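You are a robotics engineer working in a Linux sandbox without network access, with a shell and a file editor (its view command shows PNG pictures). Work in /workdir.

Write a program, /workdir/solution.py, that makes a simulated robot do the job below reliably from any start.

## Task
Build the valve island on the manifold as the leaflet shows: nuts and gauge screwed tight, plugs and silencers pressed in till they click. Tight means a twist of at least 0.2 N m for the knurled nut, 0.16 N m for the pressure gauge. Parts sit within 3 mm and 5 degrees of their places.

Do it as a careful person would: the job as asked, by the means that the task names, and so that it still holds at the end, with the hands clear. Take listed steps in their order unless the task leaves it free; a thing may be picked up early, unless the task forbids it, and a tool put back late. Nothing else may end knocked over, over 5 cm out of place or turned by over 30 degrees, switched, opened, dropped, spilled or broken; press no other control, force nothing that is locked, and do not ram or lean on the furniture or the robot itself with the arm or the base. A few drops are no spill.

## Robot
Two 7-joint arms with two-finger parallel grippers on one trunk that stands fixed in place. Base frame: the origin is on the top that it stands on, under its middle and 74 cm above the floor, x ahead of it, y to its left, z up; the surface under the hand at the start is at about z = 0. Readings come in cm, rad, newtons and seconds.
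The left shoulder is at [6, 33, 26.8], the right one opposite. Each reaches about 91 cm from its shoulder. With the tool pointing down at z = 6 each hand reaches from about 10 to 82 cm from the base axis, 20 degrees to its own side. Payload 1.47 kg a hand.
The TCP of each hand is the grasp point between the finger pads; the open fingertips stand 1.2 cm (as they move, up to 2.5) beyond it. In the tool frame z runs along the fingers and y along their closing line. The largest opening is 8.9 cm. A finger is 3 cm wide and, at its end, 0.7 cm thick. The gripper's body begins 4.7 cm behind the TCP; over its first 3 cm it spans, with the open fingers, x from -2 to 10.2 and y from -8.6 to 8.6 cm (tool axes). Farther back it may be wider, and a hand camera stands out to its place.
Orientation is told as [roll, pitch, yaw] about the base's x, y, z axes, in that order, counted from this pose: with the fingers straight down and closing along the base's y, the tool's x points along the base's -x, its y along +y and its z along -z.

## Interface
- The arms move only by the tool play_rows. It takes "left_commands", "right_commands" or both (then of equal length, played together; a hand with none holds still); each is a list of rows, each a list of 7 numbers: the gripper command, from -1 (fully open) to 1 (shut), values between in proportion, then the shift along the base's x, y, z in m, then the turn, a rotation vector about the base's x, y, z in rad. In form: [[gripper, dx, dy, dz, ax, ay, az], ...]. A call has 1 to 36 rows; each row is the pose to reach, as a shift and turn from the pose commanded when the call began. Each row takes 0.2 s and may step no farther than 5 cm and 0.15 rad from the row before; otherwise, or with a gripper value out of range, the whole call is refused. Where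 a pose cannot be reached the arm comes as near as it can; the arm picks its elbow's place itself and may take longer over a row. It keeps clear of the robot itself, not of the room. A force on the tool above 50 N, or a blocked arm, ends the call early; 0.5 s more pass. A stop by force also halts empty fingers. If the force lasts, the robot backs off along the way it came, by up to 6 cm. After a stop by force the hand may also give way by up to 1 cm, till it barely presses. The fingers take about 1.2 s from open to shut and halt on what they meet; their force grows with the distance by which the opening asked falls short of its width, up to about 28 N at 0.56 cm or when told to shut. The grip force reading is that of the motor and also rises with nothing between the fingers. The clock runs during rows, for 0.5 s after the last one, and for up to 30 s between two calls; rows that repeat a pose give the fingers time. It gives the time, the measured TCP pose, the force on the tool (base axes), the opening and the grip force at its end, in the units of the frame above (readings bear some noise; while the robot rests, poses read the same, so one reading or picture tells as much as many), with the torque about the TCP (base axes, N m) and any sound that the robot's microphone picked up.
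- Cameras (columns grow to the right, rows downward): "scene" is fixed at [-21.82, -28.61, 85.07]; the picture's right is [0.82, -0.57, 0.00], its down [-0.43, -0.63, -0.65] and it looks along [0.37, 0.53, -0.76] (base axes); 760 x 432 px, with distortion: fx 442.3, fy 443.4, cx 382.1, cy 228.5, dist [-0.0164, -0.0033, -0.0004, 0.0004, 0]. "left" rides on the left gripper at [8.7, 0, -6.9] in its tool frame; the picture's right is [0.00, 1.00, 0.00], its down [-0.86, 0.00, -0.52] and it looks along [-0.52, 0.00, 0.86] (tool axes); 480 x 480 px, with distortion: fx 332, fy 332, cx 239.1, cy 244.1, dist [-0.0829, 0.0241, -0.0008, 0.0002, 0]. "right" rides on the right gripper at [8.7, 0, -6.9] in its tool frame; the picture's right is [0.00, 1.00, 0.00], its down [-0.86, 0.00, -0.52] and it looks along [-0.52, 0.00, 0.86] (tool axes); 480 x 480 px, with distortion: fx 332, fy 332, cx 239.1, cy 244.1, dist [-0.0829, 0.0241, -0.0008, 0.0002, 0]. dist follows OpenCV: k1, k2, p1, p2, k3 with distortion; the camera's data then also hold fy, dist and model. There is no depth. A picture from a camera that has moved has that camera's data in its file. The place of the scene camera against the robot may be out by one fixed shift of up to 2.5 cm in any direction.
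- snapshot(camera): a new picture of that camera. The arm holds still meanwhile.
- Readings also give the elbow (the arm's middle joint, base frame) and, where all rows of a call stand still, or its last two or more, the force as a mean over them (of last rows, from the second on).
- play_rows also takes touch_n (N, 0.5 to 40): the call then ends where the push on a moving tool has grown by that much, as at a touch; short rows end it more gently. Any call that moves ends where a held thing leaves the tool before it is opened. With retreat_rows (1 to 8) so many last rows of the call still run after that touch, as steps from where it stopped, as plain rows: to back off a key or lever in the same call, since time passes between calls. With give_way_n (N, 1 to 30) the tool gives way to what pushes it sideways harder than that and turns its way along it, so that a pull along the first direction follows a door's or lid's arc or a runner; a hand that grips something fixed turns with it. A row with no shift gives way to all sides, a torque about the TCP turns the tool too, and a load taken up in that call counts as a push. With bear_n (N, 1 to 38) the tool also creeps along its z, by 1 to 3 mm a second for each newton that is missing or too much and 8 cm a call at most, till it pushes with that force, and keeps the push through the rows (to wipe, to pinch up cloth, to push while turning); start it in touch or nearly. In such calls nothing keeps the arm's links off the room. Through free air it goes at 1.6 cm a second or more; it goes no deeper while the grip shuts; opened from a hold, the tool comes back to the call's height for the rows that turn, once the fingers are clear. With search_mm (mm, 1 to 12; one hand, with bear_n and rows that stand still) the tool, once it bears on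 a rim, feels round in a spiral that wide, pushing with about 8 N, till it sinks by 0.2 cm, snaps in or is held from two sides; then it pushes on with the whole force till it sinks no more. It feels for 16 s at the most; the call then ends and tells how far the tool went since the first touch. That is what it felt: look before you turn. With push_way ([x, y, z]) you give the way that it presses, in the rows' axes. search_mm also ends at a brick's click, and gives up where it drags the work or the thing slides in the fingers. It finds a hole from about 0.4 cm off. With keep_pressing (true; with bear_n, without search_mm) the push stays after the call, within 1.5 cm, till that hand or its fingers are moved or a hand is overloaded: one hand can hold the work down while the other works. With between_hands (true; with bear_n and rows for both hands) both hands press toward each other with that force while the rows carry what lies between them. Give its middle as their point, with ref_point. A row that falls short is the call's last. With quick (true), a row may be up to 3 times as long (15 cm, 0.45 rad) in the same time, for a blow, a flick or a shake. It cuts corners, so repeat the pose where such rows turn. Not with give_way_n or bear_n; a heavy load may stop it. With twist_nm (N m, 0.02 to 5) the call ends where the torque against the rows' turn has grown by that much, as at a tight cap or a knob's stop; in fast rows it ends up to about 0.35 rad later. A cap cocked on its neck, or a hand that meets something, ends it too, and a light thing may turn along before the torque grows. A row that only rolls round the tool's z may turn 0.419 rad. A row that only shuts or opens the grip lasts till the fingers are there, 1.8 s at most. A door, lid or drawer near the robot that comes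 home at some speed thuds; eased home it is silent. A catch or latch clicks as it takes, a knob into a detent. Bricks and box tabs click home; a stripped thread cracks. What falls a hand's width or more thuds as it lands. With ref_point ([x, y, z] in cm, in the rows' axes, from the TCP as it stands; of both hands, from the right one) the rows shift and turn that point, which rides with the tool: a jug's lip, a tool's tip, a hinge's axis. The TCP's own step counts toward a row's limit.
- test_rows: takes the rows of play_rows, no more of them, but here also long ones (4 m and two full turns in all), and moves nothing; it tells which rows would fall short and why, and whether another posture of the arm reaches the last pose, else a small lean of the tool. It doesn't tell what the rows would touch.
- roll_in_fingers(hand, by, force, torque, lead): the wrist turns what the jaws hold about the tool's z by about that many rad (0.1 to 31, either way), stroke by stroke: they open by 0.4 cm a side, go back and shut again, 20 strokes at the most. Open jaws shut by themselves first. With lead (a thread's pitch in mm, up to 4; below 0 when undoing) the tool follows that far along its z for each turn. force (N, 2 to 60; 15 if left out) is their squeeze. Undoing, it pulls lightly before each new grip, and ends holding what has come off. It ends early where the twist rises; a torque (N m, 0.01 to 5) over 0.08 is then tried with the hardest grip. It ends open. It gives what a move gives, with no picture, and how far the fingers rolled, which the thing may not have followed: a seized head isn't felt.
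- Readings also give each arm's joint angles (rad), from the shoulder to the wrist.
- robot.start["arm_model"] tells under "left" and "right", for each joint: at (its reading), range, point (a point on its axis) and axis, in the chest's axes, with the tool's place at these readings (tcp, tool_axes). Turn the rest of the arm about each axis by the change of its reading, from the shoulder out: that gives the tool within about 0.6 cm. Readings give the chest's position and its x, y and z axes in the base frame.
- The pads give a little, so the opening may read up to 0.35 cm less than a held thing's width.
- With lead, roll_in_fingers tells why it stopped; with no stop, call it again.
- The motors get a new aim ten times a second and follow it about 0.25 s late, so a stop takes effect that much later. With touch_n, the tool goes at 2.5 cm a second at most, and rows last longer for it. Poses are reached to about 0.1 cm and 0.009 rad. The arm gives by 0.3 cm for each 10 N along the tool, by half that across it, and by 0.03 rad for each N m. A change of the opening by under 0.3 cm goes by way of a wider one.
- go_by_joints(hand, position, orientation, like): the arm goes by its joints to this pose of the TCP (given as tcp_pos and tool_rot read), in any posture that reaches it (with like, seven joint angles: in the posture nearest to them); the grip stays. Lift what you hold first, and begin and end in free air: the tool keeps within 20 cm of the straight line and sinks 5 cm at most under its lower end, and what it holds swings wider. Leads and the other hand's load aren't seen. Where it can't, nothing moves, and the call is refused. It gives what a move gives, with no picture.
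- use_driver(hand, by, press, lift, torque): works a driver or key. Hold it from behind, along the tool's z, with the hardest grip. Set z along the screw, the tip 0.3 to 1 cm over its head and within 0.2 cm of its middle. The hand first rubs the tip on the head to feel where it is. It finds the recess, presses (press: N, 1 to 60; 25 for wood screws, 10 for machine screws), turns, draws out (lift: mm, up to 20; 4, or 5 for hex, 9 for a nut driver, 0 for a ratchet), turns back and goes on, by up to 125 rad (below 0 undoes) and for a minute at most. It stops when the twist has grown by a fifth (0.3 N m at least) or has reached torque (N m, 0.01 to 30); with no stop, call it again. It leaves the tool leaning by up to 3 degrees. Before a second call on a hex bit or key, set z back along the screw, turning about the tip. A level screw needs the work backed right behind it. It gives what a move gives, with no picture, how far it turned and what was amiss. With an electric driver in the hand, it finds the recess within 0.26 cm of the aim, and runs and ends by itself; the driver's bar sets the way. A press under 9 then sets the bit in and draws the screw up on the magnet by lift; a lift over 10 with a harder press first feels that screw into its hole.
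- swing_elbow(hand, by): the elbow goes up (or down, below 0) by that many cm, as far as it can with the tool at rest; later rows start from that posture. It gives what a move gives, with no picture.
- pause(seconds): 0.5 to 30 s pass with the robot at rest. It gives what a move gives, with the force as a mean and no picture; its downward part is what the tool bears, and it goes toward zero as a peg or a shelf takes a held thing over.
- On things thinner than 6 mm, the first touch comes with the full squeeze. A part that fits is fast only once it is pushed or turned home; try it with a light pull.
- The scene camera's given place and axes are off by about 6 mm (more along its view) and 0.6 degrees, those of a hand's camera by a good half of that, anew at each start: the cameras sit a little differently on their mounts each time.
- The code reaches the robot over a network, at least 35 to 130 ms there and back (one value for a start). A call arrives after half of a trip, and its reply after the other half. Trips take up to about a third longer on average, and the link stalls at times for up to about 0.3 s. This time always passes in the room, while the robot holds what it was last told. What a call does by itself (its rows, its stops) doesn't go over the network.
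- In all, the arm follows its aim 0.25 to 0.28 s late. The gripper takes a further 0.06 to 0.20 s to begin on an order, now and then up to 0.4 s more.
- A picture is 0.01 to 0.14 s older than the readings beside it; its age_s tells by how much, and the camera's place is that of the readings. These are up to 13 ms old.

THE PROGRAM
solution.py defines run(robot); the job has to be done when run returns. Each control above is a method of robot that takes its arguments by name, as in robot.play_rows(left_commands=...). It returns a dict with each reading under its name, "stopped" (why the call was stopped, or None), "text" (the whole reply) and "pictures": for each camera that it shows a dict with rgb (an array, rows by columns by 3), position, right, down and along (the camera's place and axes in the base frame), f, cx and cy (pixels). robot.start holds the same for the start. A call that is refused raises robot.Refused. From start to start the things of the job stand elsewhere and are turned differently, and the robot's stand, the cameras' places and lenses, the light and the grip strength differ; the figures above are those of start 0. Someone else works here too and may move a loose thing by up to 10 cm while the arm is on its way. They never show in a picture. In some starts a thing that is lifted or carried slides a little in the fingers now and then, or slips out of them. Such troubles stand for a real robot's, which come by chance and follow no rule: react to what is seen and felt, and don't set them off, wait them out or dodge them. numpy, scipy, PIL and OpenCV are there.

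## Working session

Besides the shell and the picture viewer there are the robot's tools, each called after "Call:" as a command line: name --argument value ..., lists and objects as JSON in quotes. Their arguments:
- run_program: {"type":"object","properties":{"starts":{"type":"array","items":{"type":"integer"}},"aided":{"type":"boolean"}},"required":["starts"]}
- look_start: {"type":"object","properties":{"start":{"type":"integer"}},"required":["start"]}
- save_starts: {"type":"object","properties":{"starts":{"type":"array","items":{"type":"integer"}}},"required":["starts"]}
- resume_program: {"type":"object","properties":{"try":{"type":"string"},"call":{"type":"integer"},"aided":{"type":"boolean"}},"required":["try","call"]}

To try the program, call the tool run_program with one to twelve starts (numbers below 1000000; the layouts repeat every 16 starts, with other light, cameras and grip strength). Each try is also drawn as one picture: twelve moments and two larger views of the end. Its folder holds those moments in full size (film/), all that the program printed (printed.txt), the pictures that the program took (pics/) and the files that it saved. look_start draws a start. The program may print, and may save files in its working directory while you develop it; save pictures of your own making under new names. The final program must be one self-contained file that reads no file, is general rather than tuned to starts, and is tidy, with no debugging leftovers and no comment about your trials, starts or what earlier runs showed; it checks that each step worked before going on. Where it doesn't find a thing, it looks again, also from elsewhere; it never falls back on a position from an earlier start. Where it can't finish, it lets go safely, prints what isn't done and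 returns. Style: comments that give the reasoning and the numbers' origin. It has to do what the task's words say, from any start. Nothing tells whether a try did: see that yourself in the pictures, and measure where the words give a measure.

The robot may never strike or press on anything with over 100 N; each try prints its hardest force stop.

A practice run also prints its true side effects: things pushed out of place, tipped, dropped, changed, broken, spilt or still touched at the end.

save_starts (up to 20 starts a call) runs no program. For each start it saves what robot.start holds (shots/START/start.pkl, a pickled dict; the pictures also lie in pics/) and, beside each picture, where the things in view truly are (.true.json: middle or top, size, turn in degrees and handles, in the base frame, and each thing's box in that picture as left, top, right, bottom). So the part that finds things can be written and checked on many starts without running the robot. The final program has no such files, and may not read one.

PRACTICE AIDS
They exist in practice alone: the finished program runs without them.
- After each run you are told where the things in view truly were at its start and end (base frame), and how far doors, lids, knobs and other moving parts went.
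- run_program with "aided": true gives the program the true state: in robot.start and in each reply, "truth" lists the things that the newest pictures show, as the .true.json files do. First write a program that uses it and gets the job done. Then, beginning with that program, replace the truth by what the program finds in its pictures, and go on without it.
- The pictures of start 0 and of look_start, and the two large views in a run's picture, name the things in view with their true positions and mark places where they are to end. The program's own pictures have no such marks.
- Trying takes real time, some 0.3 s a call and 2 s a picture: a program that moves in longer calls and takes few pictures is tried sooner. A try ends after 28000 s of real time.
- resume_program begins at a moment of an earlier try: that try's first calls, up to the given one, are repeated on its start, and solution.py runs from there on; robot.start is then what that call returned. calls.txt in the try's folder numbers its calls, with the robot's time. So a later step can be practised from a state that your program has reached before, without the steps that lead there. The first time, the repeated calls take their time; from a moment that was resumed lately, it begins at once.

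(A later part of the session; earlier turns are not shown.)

```bash
cd /workdir/dev/src; cat 50_motion.py 70_grasps.py
```

```text
# --------------------------------------------------------------------------------------
# Moving
# --------------------------------------------------------------------------------------
TRAVEL_GAP = 0.8  # kept on top of each solid's own gap where the arm goes fast
CAMERA_DOWN = 0.54  # the tool's pitch at which its camera looks straight down


def effort(change):
    """Rough cost of a change of the joint angles, in rad of the large joints."""
    return np.linalg.norm(change * (1, 1, 1, 1, 0.6, 0.6, 0.4), axis=-1)


class Hand:
    """One arm with its gripper and camera."""

    def __init__(self, cell, name):
        self.cell, self.name = cell, name
        start = cell.robot.start
        self.arm = Kinematics(start, name)
        self.aim = self.pose  # the pose last commanded, which rows count from
        self.asked = self.opening  # the opening last commanded
        self.held = self.faces = None  # the part in the fingers, and the faces that they hold
        self.hold = np.eye(4)  # that part's pose in the tool's frame,
        self.sure = True  # unless it has not been found there by sight or by feel
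        self.refusals = 0  # grips given up in a row because the picture didn't bear them out
        self.mount = inverse(self.pose) @ camera_pose(start["pictures"][name])
        self.table_colour = None
        self.parked = False
        self.shunned = []  # joint angles that the arm failed to get to

    def reading(self, key):
        return self.cell.reply[f"{self.name}_{key}"]

    @property
    def pose(self):
        return tool_pose(self.reading("tcp_pos"), *self.reading("tool_rot"))

    @property
    def joints(self):
        return np.array(self.reading("joint angles"))

    @property
    def opening(self):
        return float(np.clip(self.reading("opening"), 0, FULL_OPENING))

    @property
    def force(self):
        return np.array(self.cell.reply.get(f"{self.name}_mean force", self.reading("ft_force")))

    @property
    def other(self):
        return next(hand for hand in self.cell.hands if hand is not self)

    def balls(self, loaded=True):
        """Balls that fill the gripper and what it holds, in the tool's frame."""
        balls = hand_balls(round(self.opening, 1))
        if self.held is None or not loaded:
            return balls
        return np.vstack([balls, moved_balls(self.hold, self.held.kind.balls)])

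    def surroundings(self, without=(), other_joints=None):
        """Everything that this arm has to keep clear of."""
        joints = self.other.joints if other_joints is None else other_joints
        return self.cell.room.solids(without) + self.other.arm.solids(joints)

    # ---- rows ----

    def play(self, steps, **options):
        """Plays (opening, pose) steps as rows. Returns why the call stopped early, or None."""
        rows = []
        for opening, pose in steps:
            by, spin = difference(pose, self.aim)
            rows.append([float(v) for v in (1 - 2 * opening / FULL_OPENING, *by / 100, *spin)])
        begin, self.parked = self.aim, False
        reply = self.cell.take(self.cell.robot.play_rows(**{f"{self.name}_commands": rows}, **options))
        stopped = reply["stopped"]
        row = re.search(r"row (\d+)", stopped or "")
        self.rows_done = min(int(row.group(1)), len(steps)) if row else len(steps)
        self.asked, end = steps[self.rows_done - 1]
        if stopped and "on the row's line" in stopped:
            way = unit(end[:3, 3] - begin[:3, 3])
            self.aim = moved(end, way * (way @ (self.pose[:3, 3] - end[:3, 3])))
        elif stopped or "out of reach" in reply["text"]:
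            self.aim, stopped = self.pose, stopped or "out of reach"
        else:
            self.aim = end
        log_reply(self, 'rows%d %s' % (len(rows), options or ''))  #DBG
        self.check_load()
        return stopped

    def check_load(self):
        """Fingers that have lost their part go on shutting."""
        if self.held is not None and self.opening < self.faces.width - 0.6:
            kind, self.held = self.held.kind, None
            self.cell.lost.append((kind, self.pose[:3, 3]))
            raise Trouble(f"the {kind.name} has slipped out of the fingers")

    def line(self, *goals, step=2.5, rest=0, **options):
        """Goes straight to each pose, by `step` cm a row at the most, then rests for some rows."""
        poses = []
        for begin, goal in zip((self.aim, *goals), goals):
            by, spin = difference(goal, begin)
            count = max(1, math.ceil(np.linalg.norm(by) / step), math.ceil(np.linalg.norm(spin) / 0.13))
            poses += [moved(begin, by * part, spin * part) for part in np.arange(1, count + 1) / count]
        steps = [(self.asked, pose) for pose in poses + poses[-1:] * rest]
        for first in range(0, len(steps), 36):
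            stopped = self.play(steps[first:first + 36], **options)
            if stopped:
                return stopped
        return None

    def nudge(self, by, **options):
        return self.line(moved(self.aim, by), **options)

    def grip(self, opening):
        """Opens or shuts the fingers. A row that does nothing else lasts till they are there."""
        if abs(opening - self.asked) > 0.05:
            self.play([(opening, self.aim)] * 2)

    def settle(self, goal):
        """Takes up the 0.1 to 0.2 cm by which the joints stick short of a pose in free air.

        They move in steps of about 0.06 cm at the tool, so less than that is left alone.
        """
        for _ in range(3):
            by, spin = difference(goal, self.pose)
            if np.linalg.norm(by[:2]) < 0.06 and np.linalg.norm(spin) < 0.006:
                break
            self.line(moved(self.aim, 0.75 * by, 0.75 * spin), rest=1)

    # ---- travel by the joints ----

    def slack(self, joints, solids, balls):
        """Least clearance of the links and of these balls on the tool, for sets of joint angles."""
        centres = apply(self.arm.forward(joints), balls[:, :3])
        return np.minimum(self.arm.clearance(joints, solids), clearance(centres, balls[:, 3], solids))

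    def leg_is_clear(self, begin, end, solids):
        """Whether the joints can go evenly from one set of angles to another."""
        # 60 cm is about the longest lever: no point moves more than 1.2 cm between samples.
        count = math.ceil(np.abs(end - begin) @ (60, 60, 40, 45, 30, 30, 10) / 1.2 / 1.5) + 2
        slack = self.slack(np.linspace(begin, end, count), solids, self.balls())
        # An end that lies in a tight place may be left or reached, but not by a tighter one.
        ramp = 0.05 * np.arange(count)
        need = np.minimum(np.minimum(slack[0] + ramp, slack[-1] + ramp[::-1]) - 0.15, TRAVEL_GAP)
        return bool((slack >= need).all())

    @staticmethod
    def tucked(base_angle, roll=0.0, shoulder=-0.62, third=0.0):
        """Joint angles with the arm drawn in and the hand pointing down from about 41 cm."""
        elbow = 1.5 - 0.92 * shoulder
        return np.array([base_angle - third, shoulder, third, elbow, 0, math.pi - shoulder - elbow, roll])

    def route(self, goal, solids):
        """The quickest clear way to the goal: straight, or by way of higher or drawn-in postures.

        Legs are only checked once they lie on the quickest way that is left.
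        """
        begin = self.joints
        ends, vias = np.array([begin, goal]), []
        for joints in ends:
            raised = shift([(0, 0, 5), (0, 0, 11), (0, 0, 22)]) @ self.arm.forward(joints)
            found, valid = self.arm.solve(raised, seed=joints)
            vias += list(found[valid])
        bearings = ends[:, 0] + 0.7 * ends[:, 2]
        for part, shoulder, third in itertools.product((0, 0.5, 1), (-0.62, -0.1), (0, 0.6, -0.6)):
            weights = (1 - part, part)
            vias.append(self.tucked(bearings @ weights, ends[:, 6] @ weights, shoulder, third))
        vias = np.array(vias + [self.tucked(0.0)])
        inside = ((vias > self.arm.limits[:, 0]) & (vias < self.arm.limits[:, 1])).all(1)
        nodes = np.vstack([ends, vias[inside & (self.slack(vias, solids, self.balls()) > TRAVEL_GAP)]])
        costs, clear = 0.7 + effort(nodes[:, None] - nodes), set()
        for _ in range(200):
            before = csgraph.dijkstra(costs, indices=1, return_predecessors=True)[1]
            if before[0] < 0:
                break
            path = [0]
            while path[-1] != 1:
                path.append(before[path[-1]])
            for a, b in zip(path, path[1:]):
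                if (a, b) not in clear and not self.leg_is_clear(nodes[a], nodes[b], solids):
                    costs[a, b] = costs[b, a] = np.inf
                    break
                clear.add((a, b))
            else:
                return nodes[path]
        return None

    def travel(self, goal):
        """Goes through free air to these joint angles."""
        path = self.route(goal, self.surroundings())
        self.shunned.append(goal)
        if path is None:
            raise Trouble(f"the {self.name} arm finds no clear way")
        self.parked = False
        for begin, end in zip(path, path[1:]):
            self.follow(begin, end)
        self.shunned.pop()

    def reluctance(self, joints):
        """Extra cost for joint angles near those that the arm has failed to get to."""
        return sum(5.0 * (effort(joints - failed) < 0.25) for failed in self.shunned)

    def follow(self, begin, end):
        """Goes along a leg, halved till go_by_joints takes each piece as it is.

        It would seek another way for a tool that strays 20 cm from the line or sinks by 5 cm,
        and it may refuse to tip a load far in one go.
        """
        tools = self.arm.forward(np.linspace(begin, end, 9))
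        way = tools[:, :3, 3]
        stray = np.linalg.norm(way - np.linspace(way[0], way[-1], 9), axis=1).max()
        steady = self.held is None or (tools[:, 2, :3] @ tools[0, 2, :3]).min() > math.cos(0.6)
        if stray < 14 and way[:, 2].min() > min(way[0, 2], way[-1, 2]) - 3 and steady and self.go(end):
            return
        if effort(end - begin) < 0.15:
            raise Trouble(f"the {self.name} arm is refused its way")
        self.follow(begin, (begin + end) / 2)
        self.follow((begin + end) / 2, end)

    def go(self, joints):
        """One call of go_by_joints. Returns False if that is refused."""
        pose = self.arm.forward(joints)[0]
        angles = Rotation.from_matrix((pose @ FINGERS_DOWN)[:3, :3]).as_euler("xyz")
        try:
            reply = self.cell.take(self.cell.robot.go_by_joints(
                hand=self.name, position=pose[:3, 3].tolist(), orientation=angles.tolist(),
                like=joints.tolist()))
        except self.cell.robot.Refused:
            log('   refused', self.name, self.held is not None, self.joints, joints, traceback.format_exc()[-60:].strip())  #DBG
            return False
        self.aim = self.pose if reply["stopped"] else pose
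        log_reply(self, 'go dq %.2f' % np.abs(self.joints - joints).max())  #DBG
        self.check_load()
        if reply["stopped"]:
            raise Trouble(f"the {self.name} arm stopped on its way: {reply['stopped']}")
        if np.abs(self.joints - joints).max() > 0.8:
            raise Trouble(f"the {self.name} arm took another posture than the one asked")
        return True

    def parking_place(self):
        """Joint angles out of the other arm's way: drawn in and as far outward as there is room."""
        places = np.array([self.tucked(angle) for angle in (-1.1, -0.8, -0.4, 0.0)])
        room = self.slack(places, self.cell.room.solids(), hand_balls(FULL_OPENING))
        return places[np.argmax(room > TRAVEL_GAP) if (room > TRAVEL_GAP).any() else -1]

    def park(self):
        if not self.parked:
            self.travel(self.parking_place())
            self.parked = True

    def reach_any(self, goals, costs):
        """Travels to the cheapest of some poses that it can get to, and tells which that is."""
        solids, options = self.surroundings(), []
        for rank, posture in enumerate(POSTURES):
            joints, valid = self.arm.solve(goals, posture)
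            index = np.flatnonzero(valid)
            if len(index):
                slack = self.slack(joints[index], solids, self.balls())
                total = (costs[index] + 0.5 * min(rank, 2) + effort(joints[index] - self.joints)
                         + self.reluctance(joints[index]))
                options += [(cost + 0.3 * (AMPLE - room), i, joints[i])
                            for cost, room, i in zip(total, slack, index) if room > TRAVEL_GAP]
        for _, i, joints in sorted(options, key=lambda option: option[0])[:6]:
            if self.route(joints, solids) is not None:
                self.travel(joints)
                return i
        raise Trouble(f"the {self.name} arm can't get there")

    # ---- the camera ----

    def view(self, point, distance, leans=(0, 0.25, -0.25, 0.5, -0.5), unlike=(), why=""):
        """Pictures a point from some distance, with the camera as upright as there is room for.

        It turns the camera away from how it was turned for the pictures in `unlike`.
        """
        self.other.park()
        goals, costs = [], []
        for lean, yaw in itertools.product(leans, np.arange(16) * math.pi / 8):
            tool = tool_pose((0, 0, 0), pitch=CAMERA_DOWN + lean, yaw=yaw)
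            goals.append(moved(tool, point - apply(tool @ self.mount, (0, 0, distance))))
            alike = max([0] + [tool[:3, 1] @ picture.tool[:3, 1] for picture in unlike])
            costs.append(5 * abs(lean - leans[0]) + 5 * alike)
        # The mast and the arms' columns should not stand in the line of sight.
        eyes = (np.array(goals) @ self.mount)[:, None, :3, 3]
        sight = point + np.linspace(5 / distance, 1, 15)[:, None] * (eyes - point)
        hidden = AMPLE - clearance(sight, np.zeros(15), FIXED_BODY + COLUMNS)
        self.reach_any(np.array(goals), costs + 1.5 * hidden)
        return self.look(why)

    def snapshot(self, why=""):
        reply = self.cell.robot.snapshot(camera=self.name)
        picture = Picture(reply["pictures"][self.name], self.pose, self.mount)
        log_picture(self.cell, self.name, reply, why, picture)  #DBG
        return picture

    def look(self, why=""):
        """A picture from where the hand is, with the robot masked and the colours balanced."""
        picture = self.snapshot(why)
        self.hide_robot(picture)
        self.balance(picture)
        return picture

    def balance(self, picture):
        room = self.cell.room
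        self.table_colour = picture.balance(room.expected(picture, room.parts), self.table_colour)

    def hide_robot(self, picture):
        picture.hide(np.vstack([MAST_BALLS, FOOT_BALLS]))
        for hand in self.cell.hands:
            arm, balls = hand.arm, hand.balls(loaded=False)
            links = np.column_stack([arm.centres(hand.joints[None])[0], arm.ball[:, 3] + 0.3])
            picture.hide(links[arm.ball_link < (6 if hand is self else 9)])
            picture.hide(moved_balls(hand.pose, balls) + (0, 0, 0, 0.08))


# --------------------------------------------------------------------------------------
# Choosing a hand, a grasp and the arm's posture. Costs are in points: a plain grasp from
# above in the open has about 1, and one that is only just possible about 10.
# --------------------------------------------------------------------------------------
class Faces:
    """Two opposite sides of a part that the pads can hold, and the patch that both offer."""

    def __init__(self, middle, axis, width, patch, cost=0.0, best=0.0):
        self.pose = shift(middle) @ {"x": turn(Z, math.pi / 2), "y": np.eye(4),
                                     "z": turn(X, math.pi / 2)}[axis]
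        self.width, self.half, self.cost = width, np.array(patch) / 2, cost
        self.best = best * X  # where on the patch the grip does most good


# Long parts are held between their middle and their hole. The other pairs of faces serve to
# right a part that lies on its side.
VALVE_FACES = [Faces((0, 0, 1.49), "y", 2.56, (8.36, 2.98), best=1.0),
               Faces((-2.7, 0, 1.49), "z", 2.98, (2.4, 2.56), cost=1)]
FACES = {
    BLUE_VALVE: VALVE_FACES, GOLD_VALVE: VALVE_FACES,
    COIL: [Faces((0, 0, 1.38), "y", 2.79, (7.58, 2.75), best=0.9),
           Faces((0, 0, 1.38), "z", 2.75, (7.58, 2.79), cost=1)],
    PLUG: [Faces((0, 0, 1.98), "y", 2.2, (2.4, 2.39)),
           Faces((-0.535, 0, 2.0), "x", 3.47, (1.2, 1.2), cost=2),
           Faces((0, 0, 1.585), "z", 3.17, (0.75, 1.15), cost=2)],
    NUT: [Faces((0, 0, 1.05), "y", 2.5, (0, 1.1))],
    SILENCER: [Faces((0, 0, 2.8), "y", 1.6, (0, 2.8))],
    GAUGE: [Faces((0, 0, 2.9), "y", 4.2, (0, 1.7))],
}


def plane_grid(half, counts):
    x, z = np.meshgrid(*(np.linspace(-h, h, n) for h, n in zip(half, counts)))
    return np.column_stack([x.ravel(), np.zeros(x.size), z.ravel()])


class Grasps:
    """Ways of holding a part: the tool's poses in its frame, with their faces and costs.

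    Grasps of one group differ only in where the pads lie, not in how the tool is turned.
    """

    def __init__(self, tools, faces, costs, groups, leeway=0.1):
        self.tools, self.faces = np.array(tools), np.array(faces)
        self.leeway = leeway  # clearance to spare for a grasp that comes out a little different
        self.costs, self.groups = np.array(costs, float), np.array(groups)
        self.widths = np.array([pair.width for pair in faces])


@functools.lru_cache(maxsize=None)
def grasps_for(kind):
    """Grasps from all round each pair of faces, rated by how much of them the pads cover."""
    rows, groups, body = [], itertools.count(), kind.solid(np.eye(4), 0.3)
    for faces in FACES[kind]:
        patch = plane_grid(faces.half, (25, 15))
        tips = plane_grid(faces.half + (0.9, 0.2), (11 if faces.half[0] else 7, 13))
        most = min(1.0, 2.7 / max(2 * faces.half[0], 0.1))
        balls = hand_balls(faces.width + 1.2)
        palm = balls[balls[:, 2] < -2]
        for angle, side in itertools.product(np.arange(24) * math.pi / 12, (0, math.pi)):
            tool = turn(Y, angle) @ FINGERS_DOWN @ turn(Z, side)
            across, _, along = np.moveaxis((patch - tips[:, None]) @ tool[:3, :3], -1, 0)
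            covered = (np.abs(across) < 1.35) & (along < 0) & (along > -3.2)
            share = np.minimum(covered.mean(1) / most, 1)
            weights = covered / np.maximum(covered.sum(1, keepdims=True), 1)
            costs = (faces.cost + 2.5 * (1 - share) + 0.5 * np.abs((weights * across).sum(1))
                     + 0.25 * np.linalg.norm(weights @ patch - faces.best, axis=1))
            tools = faces.pose @ shift(tips) @ tool @ shift(-fingertip(faces.width) * Z)
            good = (share > 0.28) & (clearance(apply(tools, palm[:, :3]), palm[:, 3], [body]) > 0)
            group = next(groups)
            rows += [(tools[i], faces, costs[i], group) for i in np.flatnonzero(good)]
    return Grasps(*zip(*rows))


def same_poses(kind, pose):
    """The poses that a part may be taken to have: a round one can be held at any spin."""
    count = 1 if not kind.round else 16 if abs(pose[2, 2]) > 0.99 else 2
    return pose @ turn(Z, np.arange(count) * math.tau / count)


# A way of getting at a part: its pose, the tool's poses from the part out to where it hovers,
# the joint angles there, and how far the fingers stand open.
Access = collections.namedtuple("Access", "cost place way joints opening")


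class Site:
    """Where a part is taken or left: the poses that it may have there, and the hand's way out,
    which rises straight up and then draws back along the fingers."""

    def __init__(self, places, rise, back, margins=(0.8, 0.5), lean_cost=0.5):
        self.places, self.rise, self.back = places, rise, back
        self.margins = margins  # by how much the fingers stand wider than the part, best first
        self.lean_cost = lean_cost

    def ways(self, tools):
        risen = shift(self.rise * Z) @ tools
        return np.array([tools, risen, risen @ shift(-self.back / 2 * Z), risen @ shift(-self.back * Z)])

    def hand_costs(self, grasps, solids, most_lean, worth_trying=True):
        """Cost and opening for each grasp at each place, as far as the hand alone goes."""
        leans = np.arccos(np.clip(-grasps.tools[:, :3, 2] @ self.places[:, 2, :3].T, -1, 1))
        level = np.abs(grasps.tools[:, :3, 1] @ self.places[:, 2, :3].T) < 0.1
        costs, openings = np.full(leans.shape, np.inf), np.zeros(leans.shape)
        for width, (rank, margin) in itertools.product(set(grasps.widths), enumerate(self.margins)):
            wanted = (worth_trying & (grasps.widths == width))[:, None]
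            index, place = np.nonzero(wanted & level & (leans < most_lean) & np.isinf(costs))
            ways = self.ways(self.places[place] @ grasps.tools[index])
            slack = way_slack(ways, width, width + margin, solids, grasps.leeway)
            index, place, slack = (values[slack > grasps.leeway] for values in (index, place, slack))
            lean = leans[index, place]
            costs[index, place] = (0.7 * rank + 1.2 * np.maximum(0.5 - slack, 0)
                                   + 2 * lean ** 2 + self.lean_cost * (lean > 0.1))
            openings[index, place] = width + margin
        return costs, openings

    def accesses(self, hand, kind, grasps, chosen, hand_costs, solids):
        """The hand's best access for each of the chosen grasps that has one."""
        row, place = np.nonzero(np.isfinite(hand_costs[0][chosen]))
        index = chosen[row]
        ways = self.ways(self.places[place] @ grasps.tools[index])
        costs, joints = arm_costs(hand, ways)
        costs += hand_costs[0][index, place]
        found, load = {}, kind.balls
        for i in np.argsort(costs)[:np.isfinite(costs).sum()]:
            if index[i] not in found:
                carried = apply(ways[2:, i] @ inverse(grasps.tools[index[i]]), load[:, :3])
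                if clearance(carried, load[:, 3], solids).min() > 0:
                    found[index[i]] = Access(costs[i], self.places[place[i]], ways[:, i], joints[i],
                                             hand_costs[1][index[i], place[i]])
        return found


def way_slack(ways, width, opening, solids, needed):
    """Least clearance of the hand along each of some ways, shut on a width or open."""
    balls = np.vstack([hand_balls(width), hand_balls(opening)])
    tips = balls[:, 2] > fingertip(opening) - 0.5
    slack = np.full(ways.shape[1], AMPLE)
    # Most ways fail at the fingertips, so those are tried first.
    for tools, some in [(ways[0], balls[tips])] + [(tools, hand_balls(opening)) for tools in ways]:
        alive = np.flatnonzero(slack > needed)
        if len(alive):
            slack[alive] = np.minimum(slack[alive], clearance(
                apply(tools[alive], some[:, :3]), some[:, 3], solids + COLUMNS))
    return slack


def strain(joints):
    """Cost of a posture. The robot swings the elbow once the last joint is beyond 1.7 rad; the
    arm is soft when stretched and near itself when folded; a straight wrist has to whirl."""
    elbow, wrist, roll = joints[..., 3], np.abs(joints[..., 5]), np.abs(joints[..., 6])
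    return (1.5 * np.maximum(roll - 1.7, 0) + 4 * np.maximum(1.2 - elbow, 0)
            + 12 * np.maximum(elbow - 2.97, 0) + 10 * np.maximum(0.35 - wrist, 0))


def arm_costs(hand, ways, postures=POSTURES):
    """Cost of the arm's best posture for each of some ways, and its joint angles at their ends."""
    solids = hand.surroundings(other_joints=hand.other.parking_place())
    costs, ends = np.full(ways.shape[1], np.inf), np.zeros((ways.shape[1], 7))
    for posture in postures:
        base = 2 * abs(posture[0]) + 1.5 * posture[1]
        index = np.flatnonzero(costs > base)
        joints, worst = None, np.zeros(len(index))
        for tools in ways:
            if not len(index):
                break
            last = joints
            joints, valid = hand.arm.solve(tools[index], posture, seed=last)
            if last is not None:
                valid &= np.abs(joints - last).max(1) < 0.9
            index, joints, worst = index[valid], joints[valid], worst[valid]
            if len(index):
                slack = hand.arm.clearance(joints, solids)
                worst = np.maximum(worst, strain(joints) + 0.5 * (AMPLE - slack))
                index, joints, worst = (values[slack > 0.3] for values in (index, joints, worst))
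        if len(index):
            total = base + worst + 0.25 * effort(joints - hand.joints) + hand.reluctance(joints)
            better = total < costs[index]
            costs[index[better]], ends[index[better]] = total[better], joints[better]
    return costs, ends


# A hand with its access to each of one or two sites, by the same grasp.
Plan = collections.namedtuple("Plan", "cost hand faces accesses")
NO_PLAN = Plan(np.inf, None, None, None)


def plan_grasp(hands, kind, grasps, sites, solids):
    """The best hand and grasp that serve at all these sites. Leaning ones are slow to go
    through, so they are only tried where no plain one does well."""
    best = NO_PLAN
    for most_lean, enough in ((0.1, 3.5), (0.6, 5.0), (1.6, np.inf)):
        totals, rated = grasps.costs, []
        for site in sites:
            rated.append(site.hand_costs(grasps, solids, most_lean, totals < best.cost))
            totals = totals + rated[-1][0].min(1)
        # Of each group the best one, and another that keeps its distance from it.
        chosen = []
        for group in np.unique(grasps.groups[totals < best.cost]):
            members = np.flatnonzero((grasps.groups == group) & (totals < best.cost))
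            members = members[np.argsort(totals[members])]
            apart = np.linalg.norm(grasps.tools[members, :3, 3] - grasps.tools[members[0], :3, 3], axis=1)
            chosen += [members[0], *members[apart > 2.0][:1]]
        for hand in hands:
            left, found = np.array(chosen, int), []
            for site, costs in zip(sites, rated):
                found.append(site.accesses(hand, kind, grasps, left, costs, solids))
                left = np.array(list(found[-1]), int)
            for index in left:
                accesses = [by_grasp[index] for by_grasp in found]
                cost = grasps.costs[index] + sum(access.cost for access in accesses)
                if cost < best.cost:
                    best = Plan(cost, hand, grasps.faces[index], accesses)
        if best.cost < enough:
            break
    return best
```

```bash
cd /workdir/dev/src; cat 80_handling.py
```

```text
# --------------------------------------------------------------------------------------
# Taking parts and putting them in
# --------------------------------------------------------------------------------------
TIGHT = {NUT: 0.2, GAUGE: 0.16}  # N m, as the task says
CLICKS = (PLUG, SILENCER)


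class Seat:
    """A part's place on the manifold.

    The part meets the rim of its hole or the top of its stud `depth` cm above that place, and is
    surely in once it has sunk by `entry` more: about half of what it sinks without force.
    """

    def __init__(self, name, kind, pose, depth, entry):
        self.name, self.kind, self.pose, self.depth, self.entry = name, kind, pose, depth, entry
        # A thread is best started with the tool upright, which can turn it at once.
        self.site = Site(same_poses(kind, pose), depth + 0.7, 4.0, lean_cost=2.0 if kind in TIGHT else 0.5)
        self.part = None  # what is in it,
        self.suspect = False  # whether working on that has gone wrong,
        self.fast = False  # whether it has been felt to be home, clicked or tight,
        self.done = False  # and whether it has then been found in its place


def approach(hand, access):
    """Travels to where an access begins, with the fingers as it wants them."""
    hand.other.park()
    if hand.held is None:
        hand.grip(min(access.opening, hand.asked))
    if effort(hand.joints - access.joints) > 0.05:
        hand.travel(access.joints)
    if hand.held is None:
        hand.grip(access.opening)


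def withdraw(hand, way):
    """Goes back out along a way, straight up at first."""
    rise = way[1][2, 3] - hand.aim[2, 3]
    if rise > 0.1:
        hand.nudge(rise * Z, step=min(0.4 * rise + 0.3, 1.5))
    if hand.line(way[-1]):
        raise Trouble("the hand stopped on its way out")


def fit_held(picture, shape, pose):
    """Fits a held part's edges with no more freedom than a grasp's and the camera's errors need.

    The camera lies between the planes of the pads, so the fingers hide nothing of the part.
    """
    across, closing, along = picture.tool[:3, :3].T
    freedom = np.array([(*0.06 * across, 0, 0, 0), (*0.1 * closing, 0, 0, 0), (*0.05 * along, 0, 0, 0),
                        (0, 0, 0, *0.01 * closing), (0, 0, 0, *0.01 * along)])
    return fit_edges(shape, pose, [picture], freedom, reaches=(4, 2.5, 1.5, 1.5))


def squared(hold, faces):
    """A hold with the faces drawn in between the pads and squared to them."""
    _, axis, _, middle = (hold @ faces.pose)[:3].T
    return shift(-middle[1] * Y) @ turn_about(middle, np.cross(axis, Y * np.sign(axis[1]))) @ hold


def take(hand, part, plan):
    """Grips a part, sees that it is between the fingers as planned, and lifts it."""
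    access, faces = plan.accesses[0], plan.faces
    try:
        for pose, step in ((access.way[1], 0.5), (access.way[0], 0.3)):
            if hand.line(pose, step=step, touch_n=6):
                raise Trouble(f"the fingers met something on their way to the {part.kind.name}")
        hand.settle(access.way[0])
        hand.grip(0.0)
        if not -0.4 < hand.opening - faces.width < 0.3:
            raise Trouble(f"the fingers shut to {hand.opening:.1f} cm on the {part.kind.name}")
        hold = squared(inverse(hand.pose) @ access.place, faces)
        picture = hand.snapshot("grip")
        pose, support = fit_held(picture, part.kind.shape, hand.pose @ hold)
        log('   gripped', part.kind.name, 'support %.2f' % support, *difference(inverse(hand.pose) @ pose, hold), log_truth(part, picture, hand.pose @ hold))  #DBG
        # The same doubt three times over comes from the light rather than from the part.
        if support < 0.42 and hand.refusals < 2:
            hand.refusals += 1
            raise Trouble(f"the {part.kind.name} is not between the fingers as it should be")
        hand.held, hand.faces, hand.hold, hand.sure, hand.refusals = part, faces, hold, True, 0
        hand.cell.room.parts.remove(part)
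    except Trouble:
        hand.grip(access.opening)
        part.sharpness = min(part.sharpness, SHARP / 2)
        raise
    finally:
        withdraw(hand, access.way)


def let_go(hand, opening):
    """Opens the fingers and tells the room where the part is."""
    part, hand.held = hand.held, None
    part.pose = hand.pose @ hand.hold
    hand.cell.room.parts.append(part)
    hand.grip(opening)
    return part


def follow_slip(hand):
    """Sees whether the held part has slid or tipped between the pads, and if so notes its hold.

    One picture hardly tells a shift along the line of sight, so slips count by how likely they
    are: weight pulls a part down and tips it about the pads, but doesn't push it aside.
    """
    picture, shape = hand.snapshot("hold"), hand.held.kind.shape
    known, (_, closing, _, pads) = hand.pose @ hand.hold, hand.pose[:3].T
    slips = np.array(list(itertools.product(np.arange(-1, 7) * 0.25, *[np.arange(-3, 4) * 0.3] * 2)))
    doubts = 0.08 + np.abs(slips) @ (0.03, 0.4, 0.12) + 0.1 * (slips[:, 0] < 0)
    found, best = known, fit_held(picture, shape, known)[1]
    log('   hold', hand.held.kind.name, 'support %.2f' % best, log_truth(hand.held, picture, known))  #DBG
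    for doubt, (drop, aside, tip) in sorted(zip(doubts, slips), key=lambda slip: slip[0]):
        if 0.85 - doubt < best:  # no picture bears out more of the edges than that
            break
        guess = shift(aside * np.cross(closing, Z) - drop * Z) @ turn_about(pads, tip / shape.radius * closing)
        pose, support = fit_held(picture, shape, guess @ known)
        if support - doubt > best and support > 0.5:
            found, best = pose, support - doubt
    if found is not known:
        hand.hold = squared(inverse(hand.pose) @ fit_held(picture, shape, found)[0], hand.faces)
        log('   SLIP', 'merit %.2f' % best, *difference(hand.pose @ hand.hold, known), log_truth(hand.held, picture, hand.pose @ hand.hold))  #DBG
    return found is not known


def set_down(hand, access):
    """Sets the held part on the open table, where whatever it touches first is the table."""
    try:
        if not hand.line(access.way[1], step=0.5, touch_n=6):
            hand.line(moved(access.way[0], -0.8 * Z), step=0.12, touch_n=2.5)
        part = let_go(hand, access.opening)
        part.pose, part.sharpness = moved(part.pose, (access.place - part.pose)[2, 3] * Z), SHARP / 2
        part.moves, part.in_the_way = part.moves + 1, False
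    finally:
        withdraw(hand, access.way)


class Insertion:
    """Putting the held part into its seat, by feel."""

    # Holes take in what comes within 0.15 cm, so taps this far apart leave no gap. The first
    # figure is along the pads, where a part's place is least sure.
    TAPS = sorted([(radius * math.cos(angle), radius * math.sin(angle))
                   for radius, count in ((0, 1), (0.2, 6), (0.4, 10))
                   for angle in np.arange(count) * math.tau / count],
                  key=lambda tap: math.hypot(tap[0], 1.4 * tap[1]))

    def __init__(self, hand, seat, access):
        self.hand, self.seat, self.access = hand, seat, access
        self.clicked = False

    @property
    def height(self):
        """How far the part stands above its place, if it has not slid in the fingers."""
        return (self.hand.pose @ self.hand.hold)[2, 3] - self.seat.pose[2, 3]

    def sink(self, to, force, step=0.12):
        """Lowers the part to a height, or till it bears. The robot stops 0.25 s late, which at
        0.12 cm a row adds some 4 N. Returns whether it bore."""
        stopped = self.hand.nudge((to - self.height) * Z, step=step, touch_n=force)
        self.clicked |= bool(re.search(r"heard:.*(snap|click)", self.hand.cell.reply["text"]))
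        log('      height', self.height, 'clicked' * self.clicked)  #DBG
        return bool(stopped)

    def run(self):
        hand, seat = self.hand, self.seat
        try:
            self.find_entry()
            if seat.kind in TIGHT:
                self.start_thread()
            else:
                seat.fast = self.click() if seat.kind in CLICKS else self.slide()
            seat.part = let_go(hand, self.access.opening)
            seat.part.pose, seat.part.fitted = seat.pose, True
        except Trouble:
            hand.sure = False
            raise
        finally:
            withdraw(hand, self.access.way)

    def find_entry(self):
        """Taps round the seat till the part sinks in. A part that hangs lower than thought meets
        the rim early, so the highest touch counts as the rim."""
        hand, seat = self.hand, self.seat
        home, rim, heights = self.access.place @ inverse(hand.hold), seat.depth, {}
        closing = home[:3, 1] * (1, 1, 0)

        def tap(along, aside):
            above = moved(home, along * np.cross(closing, Z) + aside * closing + (rim + 0.4) * Z)
            if not hand.line(above, step=0.5, touch_n=6):
                hand.settle(above)
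                self.sink(max(seat.depth - 2 * seat.entry - 0.2, -0.3), 8 if seat.kind in CLICKS else 4)
            return self.height

        for offset in self.TAPS:
            heights[offset] = tap(*offset)
            rim = max(rim, heights[offset])
            if rim > seat.depth + 1.0:
                raise Trouble(f"something is in the way over the place of the {seat.name}")
            deepest = min(heights, key=heights.get)
            if deepest != offset and heights[deepest] < min(rim - seat.entry, heights[offset] - 0.1):
                hand.nudge((rim + 0.4 - self.height) * Z)
                heights[deepest] = tap(*deepest)
            if self.height < rim - seat.entry:
                return
            hand.nudge((rim + 0.4 - self.height) * Z)
        raise Trouble(f"the {seat.name} finds no way in")

    def give_way(self):
        """Lets the stud, which now guides the part, have its way with the tool."""
        hand = self.hand
        hand.line(moved(hand.aim, (hand.pose - hand.aim)[:3, 3] * (1, 1, 0)))

    def slide(self):
        """Down the stud, and onto the pin that holds the part straight."""
        hand = self.hand
        stud = apply(self.seat.pose, self.seat.kind.shape.prisms[1].base)
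        for _ in range(4):
            if not self.sink(1.0, 14, step=0.5):
                break
            self.give_way()
        for yaw in (0, 0, 0.025, -0.05, 0.075, -0.1, 0.05):  # half a degree is 0.04 cm at the pin
            if yaw:
                hand.line(shift(0.2 * Z) @ turn_about(stud, yaw * Z) @ hand.aim, step=0.2)
            bore = self.sink(-0.5, 10, step=0.15)
            if self.height < 0.15:
                return bore and self.height > -0.2
            self.give_way()
        if self.height > 0.9:
            raise Trouble(f"the {self.seat.name} sticks {self.height:.1f} cm above its place")
        return False

    def click(self):
        """Pushes the part past its catch, which takes up to 15 N; the pads slip at about 20 N."""
        if not self.clicked or self.height > 0.13:
            self.sink(-0.6, 15)
        if abs(self.height) > 0.15:
            return False
        if not self.clicked:  # a click may go unheard: a light pull tells
            self.clicked = bool(self.hand.nudge(0.5 * Z, step=0.07, touch_n=3)) and self.height < 0.2
            self.sink(-0.3, 5)
        return self.clicked

    def start_thread(self):
        """Turns the part under a light push, as far as there is room, before it is let go."""
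        hand, axis = self.hand, self.seat.pose[:3, 3]
        poses = np.array([turn_about(axis, -angle * Z) @ hand.aim for angle in np.arange(1, 13) * 0.125])
        joints, solids, count = hand.joints, hand.surroundings(), 0
        balls = hand_balls(self.access.opening)
        for pose in poses:
            (joints,), (valid,) = hand.arm.solve(pose[None], seed=joints)
            if not valid or abs(joints[6]) > 2.6 or hand.slack(joints[None], solids, balls)[0] < 0.1:
                break
            count += 1
        if count:
            hand.play([(0.0, moved(pose, -0.1 * Z)) for pose in poses[:count]], twist_nm=0.2)
            turned = turn_about(axis, difference(hand.aim, self.access.way[0])[1] * Z)
            self.access = self.access._replace(way=turned @ self.access.way)


def plan_upright(cell, seat, point, width, opening, spans):
    """A hand, and its access with the fingers straight down to a point in a seat's frame, from
    which it can roll clockwise by one of these numbers of sixteenths of half a turn."""
    rolls = turn(Z, -np.arange(32) * math.pi / 16)
    tools = seat.pose @ shift(point) @ rolls @ FINGERS_DOWN @ shift(-fingertip(width) * Z)
    ways = Site(None, 3.5, 4.0).ways(tools)
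    slack = way_slack(ways, width, opening, cell.room.solids([seat.part]), 0.05)
    best = (np.inf, None, None, 0)
    for hand, posture in itertools.product(cell.hands, POSTURES):
        costs, joints = arm_costs(hand, ways, [posture])
        costs = np.where(slack > 0.05, costs + 1.2 * np.maximum(0.5 - slack, 0), np.inf)
        for begin, span in itertools.product(range(32), spans):
            index = (begin + np.arange(span + 1)) % 32
            cost = costs[index].max() + (24 / span if span else 0)  # short strokes take longer
            if cost < best[0] and np.abs(np.diff(joints[index], axis=0)).max(initial=0) < 0.5:
                best = (cost, hand, Access(cost, seat.pose, ways[:, begin], joints[begin], opening), span)
    if best[1] is None:
        raise Trouble(f"no hand gets at the {seat.name} from above")
    log('   upright', best[1].name, 'cost', best[0], 'span', best[3], best[2].joints)  #DBG
    return best[1:]


def press(cell, seat):
    """Presses on a seat's part with the shut fingertips, hard enough for a catch if it has one.
    Returns by how much its top then stands too high."""
    # Valves and coils are pressed over the pin that they sit on, clear of their stud.
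    shape = seat.kind.shape
    point = (-1.7, 0, shape.prisms[0].length) if shape.radius > 3.5 else (0, 0, shape.corners[:, 2].max())
    hand, access, _ = plan_upright(cell, seat, point, 0.0, 0.0, [0])
    approach(hand, access)
    try:
        if not hand.line(moved(access.way[0], 1.7 * Z), step=0.5, touch_n=6):
            hand.settle(hand.aim)
            hand.line(moved(access.way[0], -1.2 * Z), step=0.15, touch_n=4 if seat.kind in TIGHT else 20)
        log('   pressed', seat.name, hand.pose[2, 3] - access.way[0][2, 3])  #DBG
        return hand.pose[2, 3] - access.way[0][2, 3]
    finally:
        withdraw(hand, access.way)


class Screwing:
    """Running a nut or the gauge down its thread, stroke by stroke, and tightening it."""

    def __init__(self, cell, seat):
        self.seat, self.tight = seat, TIGHT[seat.kind]
        faces = FACES[seat.kind][0]
        # The pads are long enough to cover the part all the way down its thread.
        tips = (0, 0, 0.45 if seat.kind is NUT else 1.9)
        self.hand, self.access, span = plan_upright(cell, seat, tips, faces.width, faces.width + 0.9,
                                                    (16, 12, 8, 6, 4))
        self.width = faces.width
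        self.stroke = 0.985 * span * math.pi / 16  # just short of half a turn at the most
        self.angle = self.turned = 0.0

    def poses(self, to, step):
        """The tool's poses from here to an angle of the stroke. Going forward it sinks a little
        faster than the thread does, so as to keep a light push on it."""
        angles = np.linspace(self.angle, to, math.ceil(abs(to - self.angle) / step) + 1)
        return [moved(self.centre, -0.03 * angle * Z, -angle * Z) for angle in (*angles[1:], to)]

    def turn(self, to, step, **options):
        """Turns the part on to an angle of the stroke. Returns whether that was cut short."""
        stopped = self.hand.play([(0.0, pose) for pose in self.poses(to, step)], **options)
        if stopped:
            halfway = moved(self.centre, spin=-self.stroke / 2 * Z)
            to = self.stroke / 2 - difference(self.hand.aim, halfway)[1][2]
        self.angle, self.turned = to, self.turned + to - self.angle
        return bool(stopped)

    def regrip(self):
        """Opens, rolls back to the stroke's beginning and shuts."""
        hand = self.hand
        back = [(self.access.opening, pose) for pose in [hand.aim] * 2 + self.poses(0.0, 0.4)]
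        if hand.play(back * bool(self.angle) + [(0.0, self.centre)] * 2):
            raise Trouble(f"the fingers met something round the {self.seat.name}")
        self.angle = 0.0
        if abs(hand.opening - self.width) > 0.4:
            raise Trouble(f"the fingers shut to {hand.opening:.1f} cm on the {self.seat.name}")

    def tighten(self):
        """Turns on in small steps and reads the twist at rest. Returns the most that it held for
        two steps; that is all the pads can give once they ride over the nut's corners, which they
        do every eighth of a turn."""
        twists, most = [], 0.0
        while most < 1.5 * self.tight and len(twists) < 22:
            if self.angle > self.stroke - 0.05:
                self.regrip()
            self.turn(self.angle + 0.05, 0.06)
            twists.append(self.hand.reading("torque")[2])
            most = max(most, np.mean(twists[-2:]) if len(twists) > 1 else 0)
        log('   twists', np.array(twists), 'most', most, 'turned', self.turned)  #DBG
        return most

    def run(self):
        """Returns True once the part is tight, or False if the arm has to come anew first."""
        hand, access = self.hand, self.access
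        approach(hand, access)
        try:
            if hand.line(access.way[0], step=0.5, touch_n=6):
                raise Trouble(f"the fingers met something on their way to the {self.seat.name}")
            hand.settle(access.way[0])
            self.centre = hand.aim
            # The threads take 41 and 25 rad. The gauge's wide drum doesn't slip in the pads, so
            # it is turned slowly enough for a stop to come in time.
            while self.turned < 60:
                self.regrip()
                if self.turned and abs(hand.joints[2] - access.joints[2]) > 0.6:
                    return False  # the robot has let the elbow wander
                if self.turn(self.stroke, 0.4 if self.seat.kind is NUT else 0.22, twist_nm=0.13):
                    if self.tighten() > 1.1 * self.tight:
                        return True
            raise Trouble(f"the {self.seat.name} turns without getting tight")
        finally:
            hand.grip(access.opening)
            way = access.way.copy()
            way[:, :3, :3] = hand.aim[:3, :3]
            withdraw(hand, way)
```

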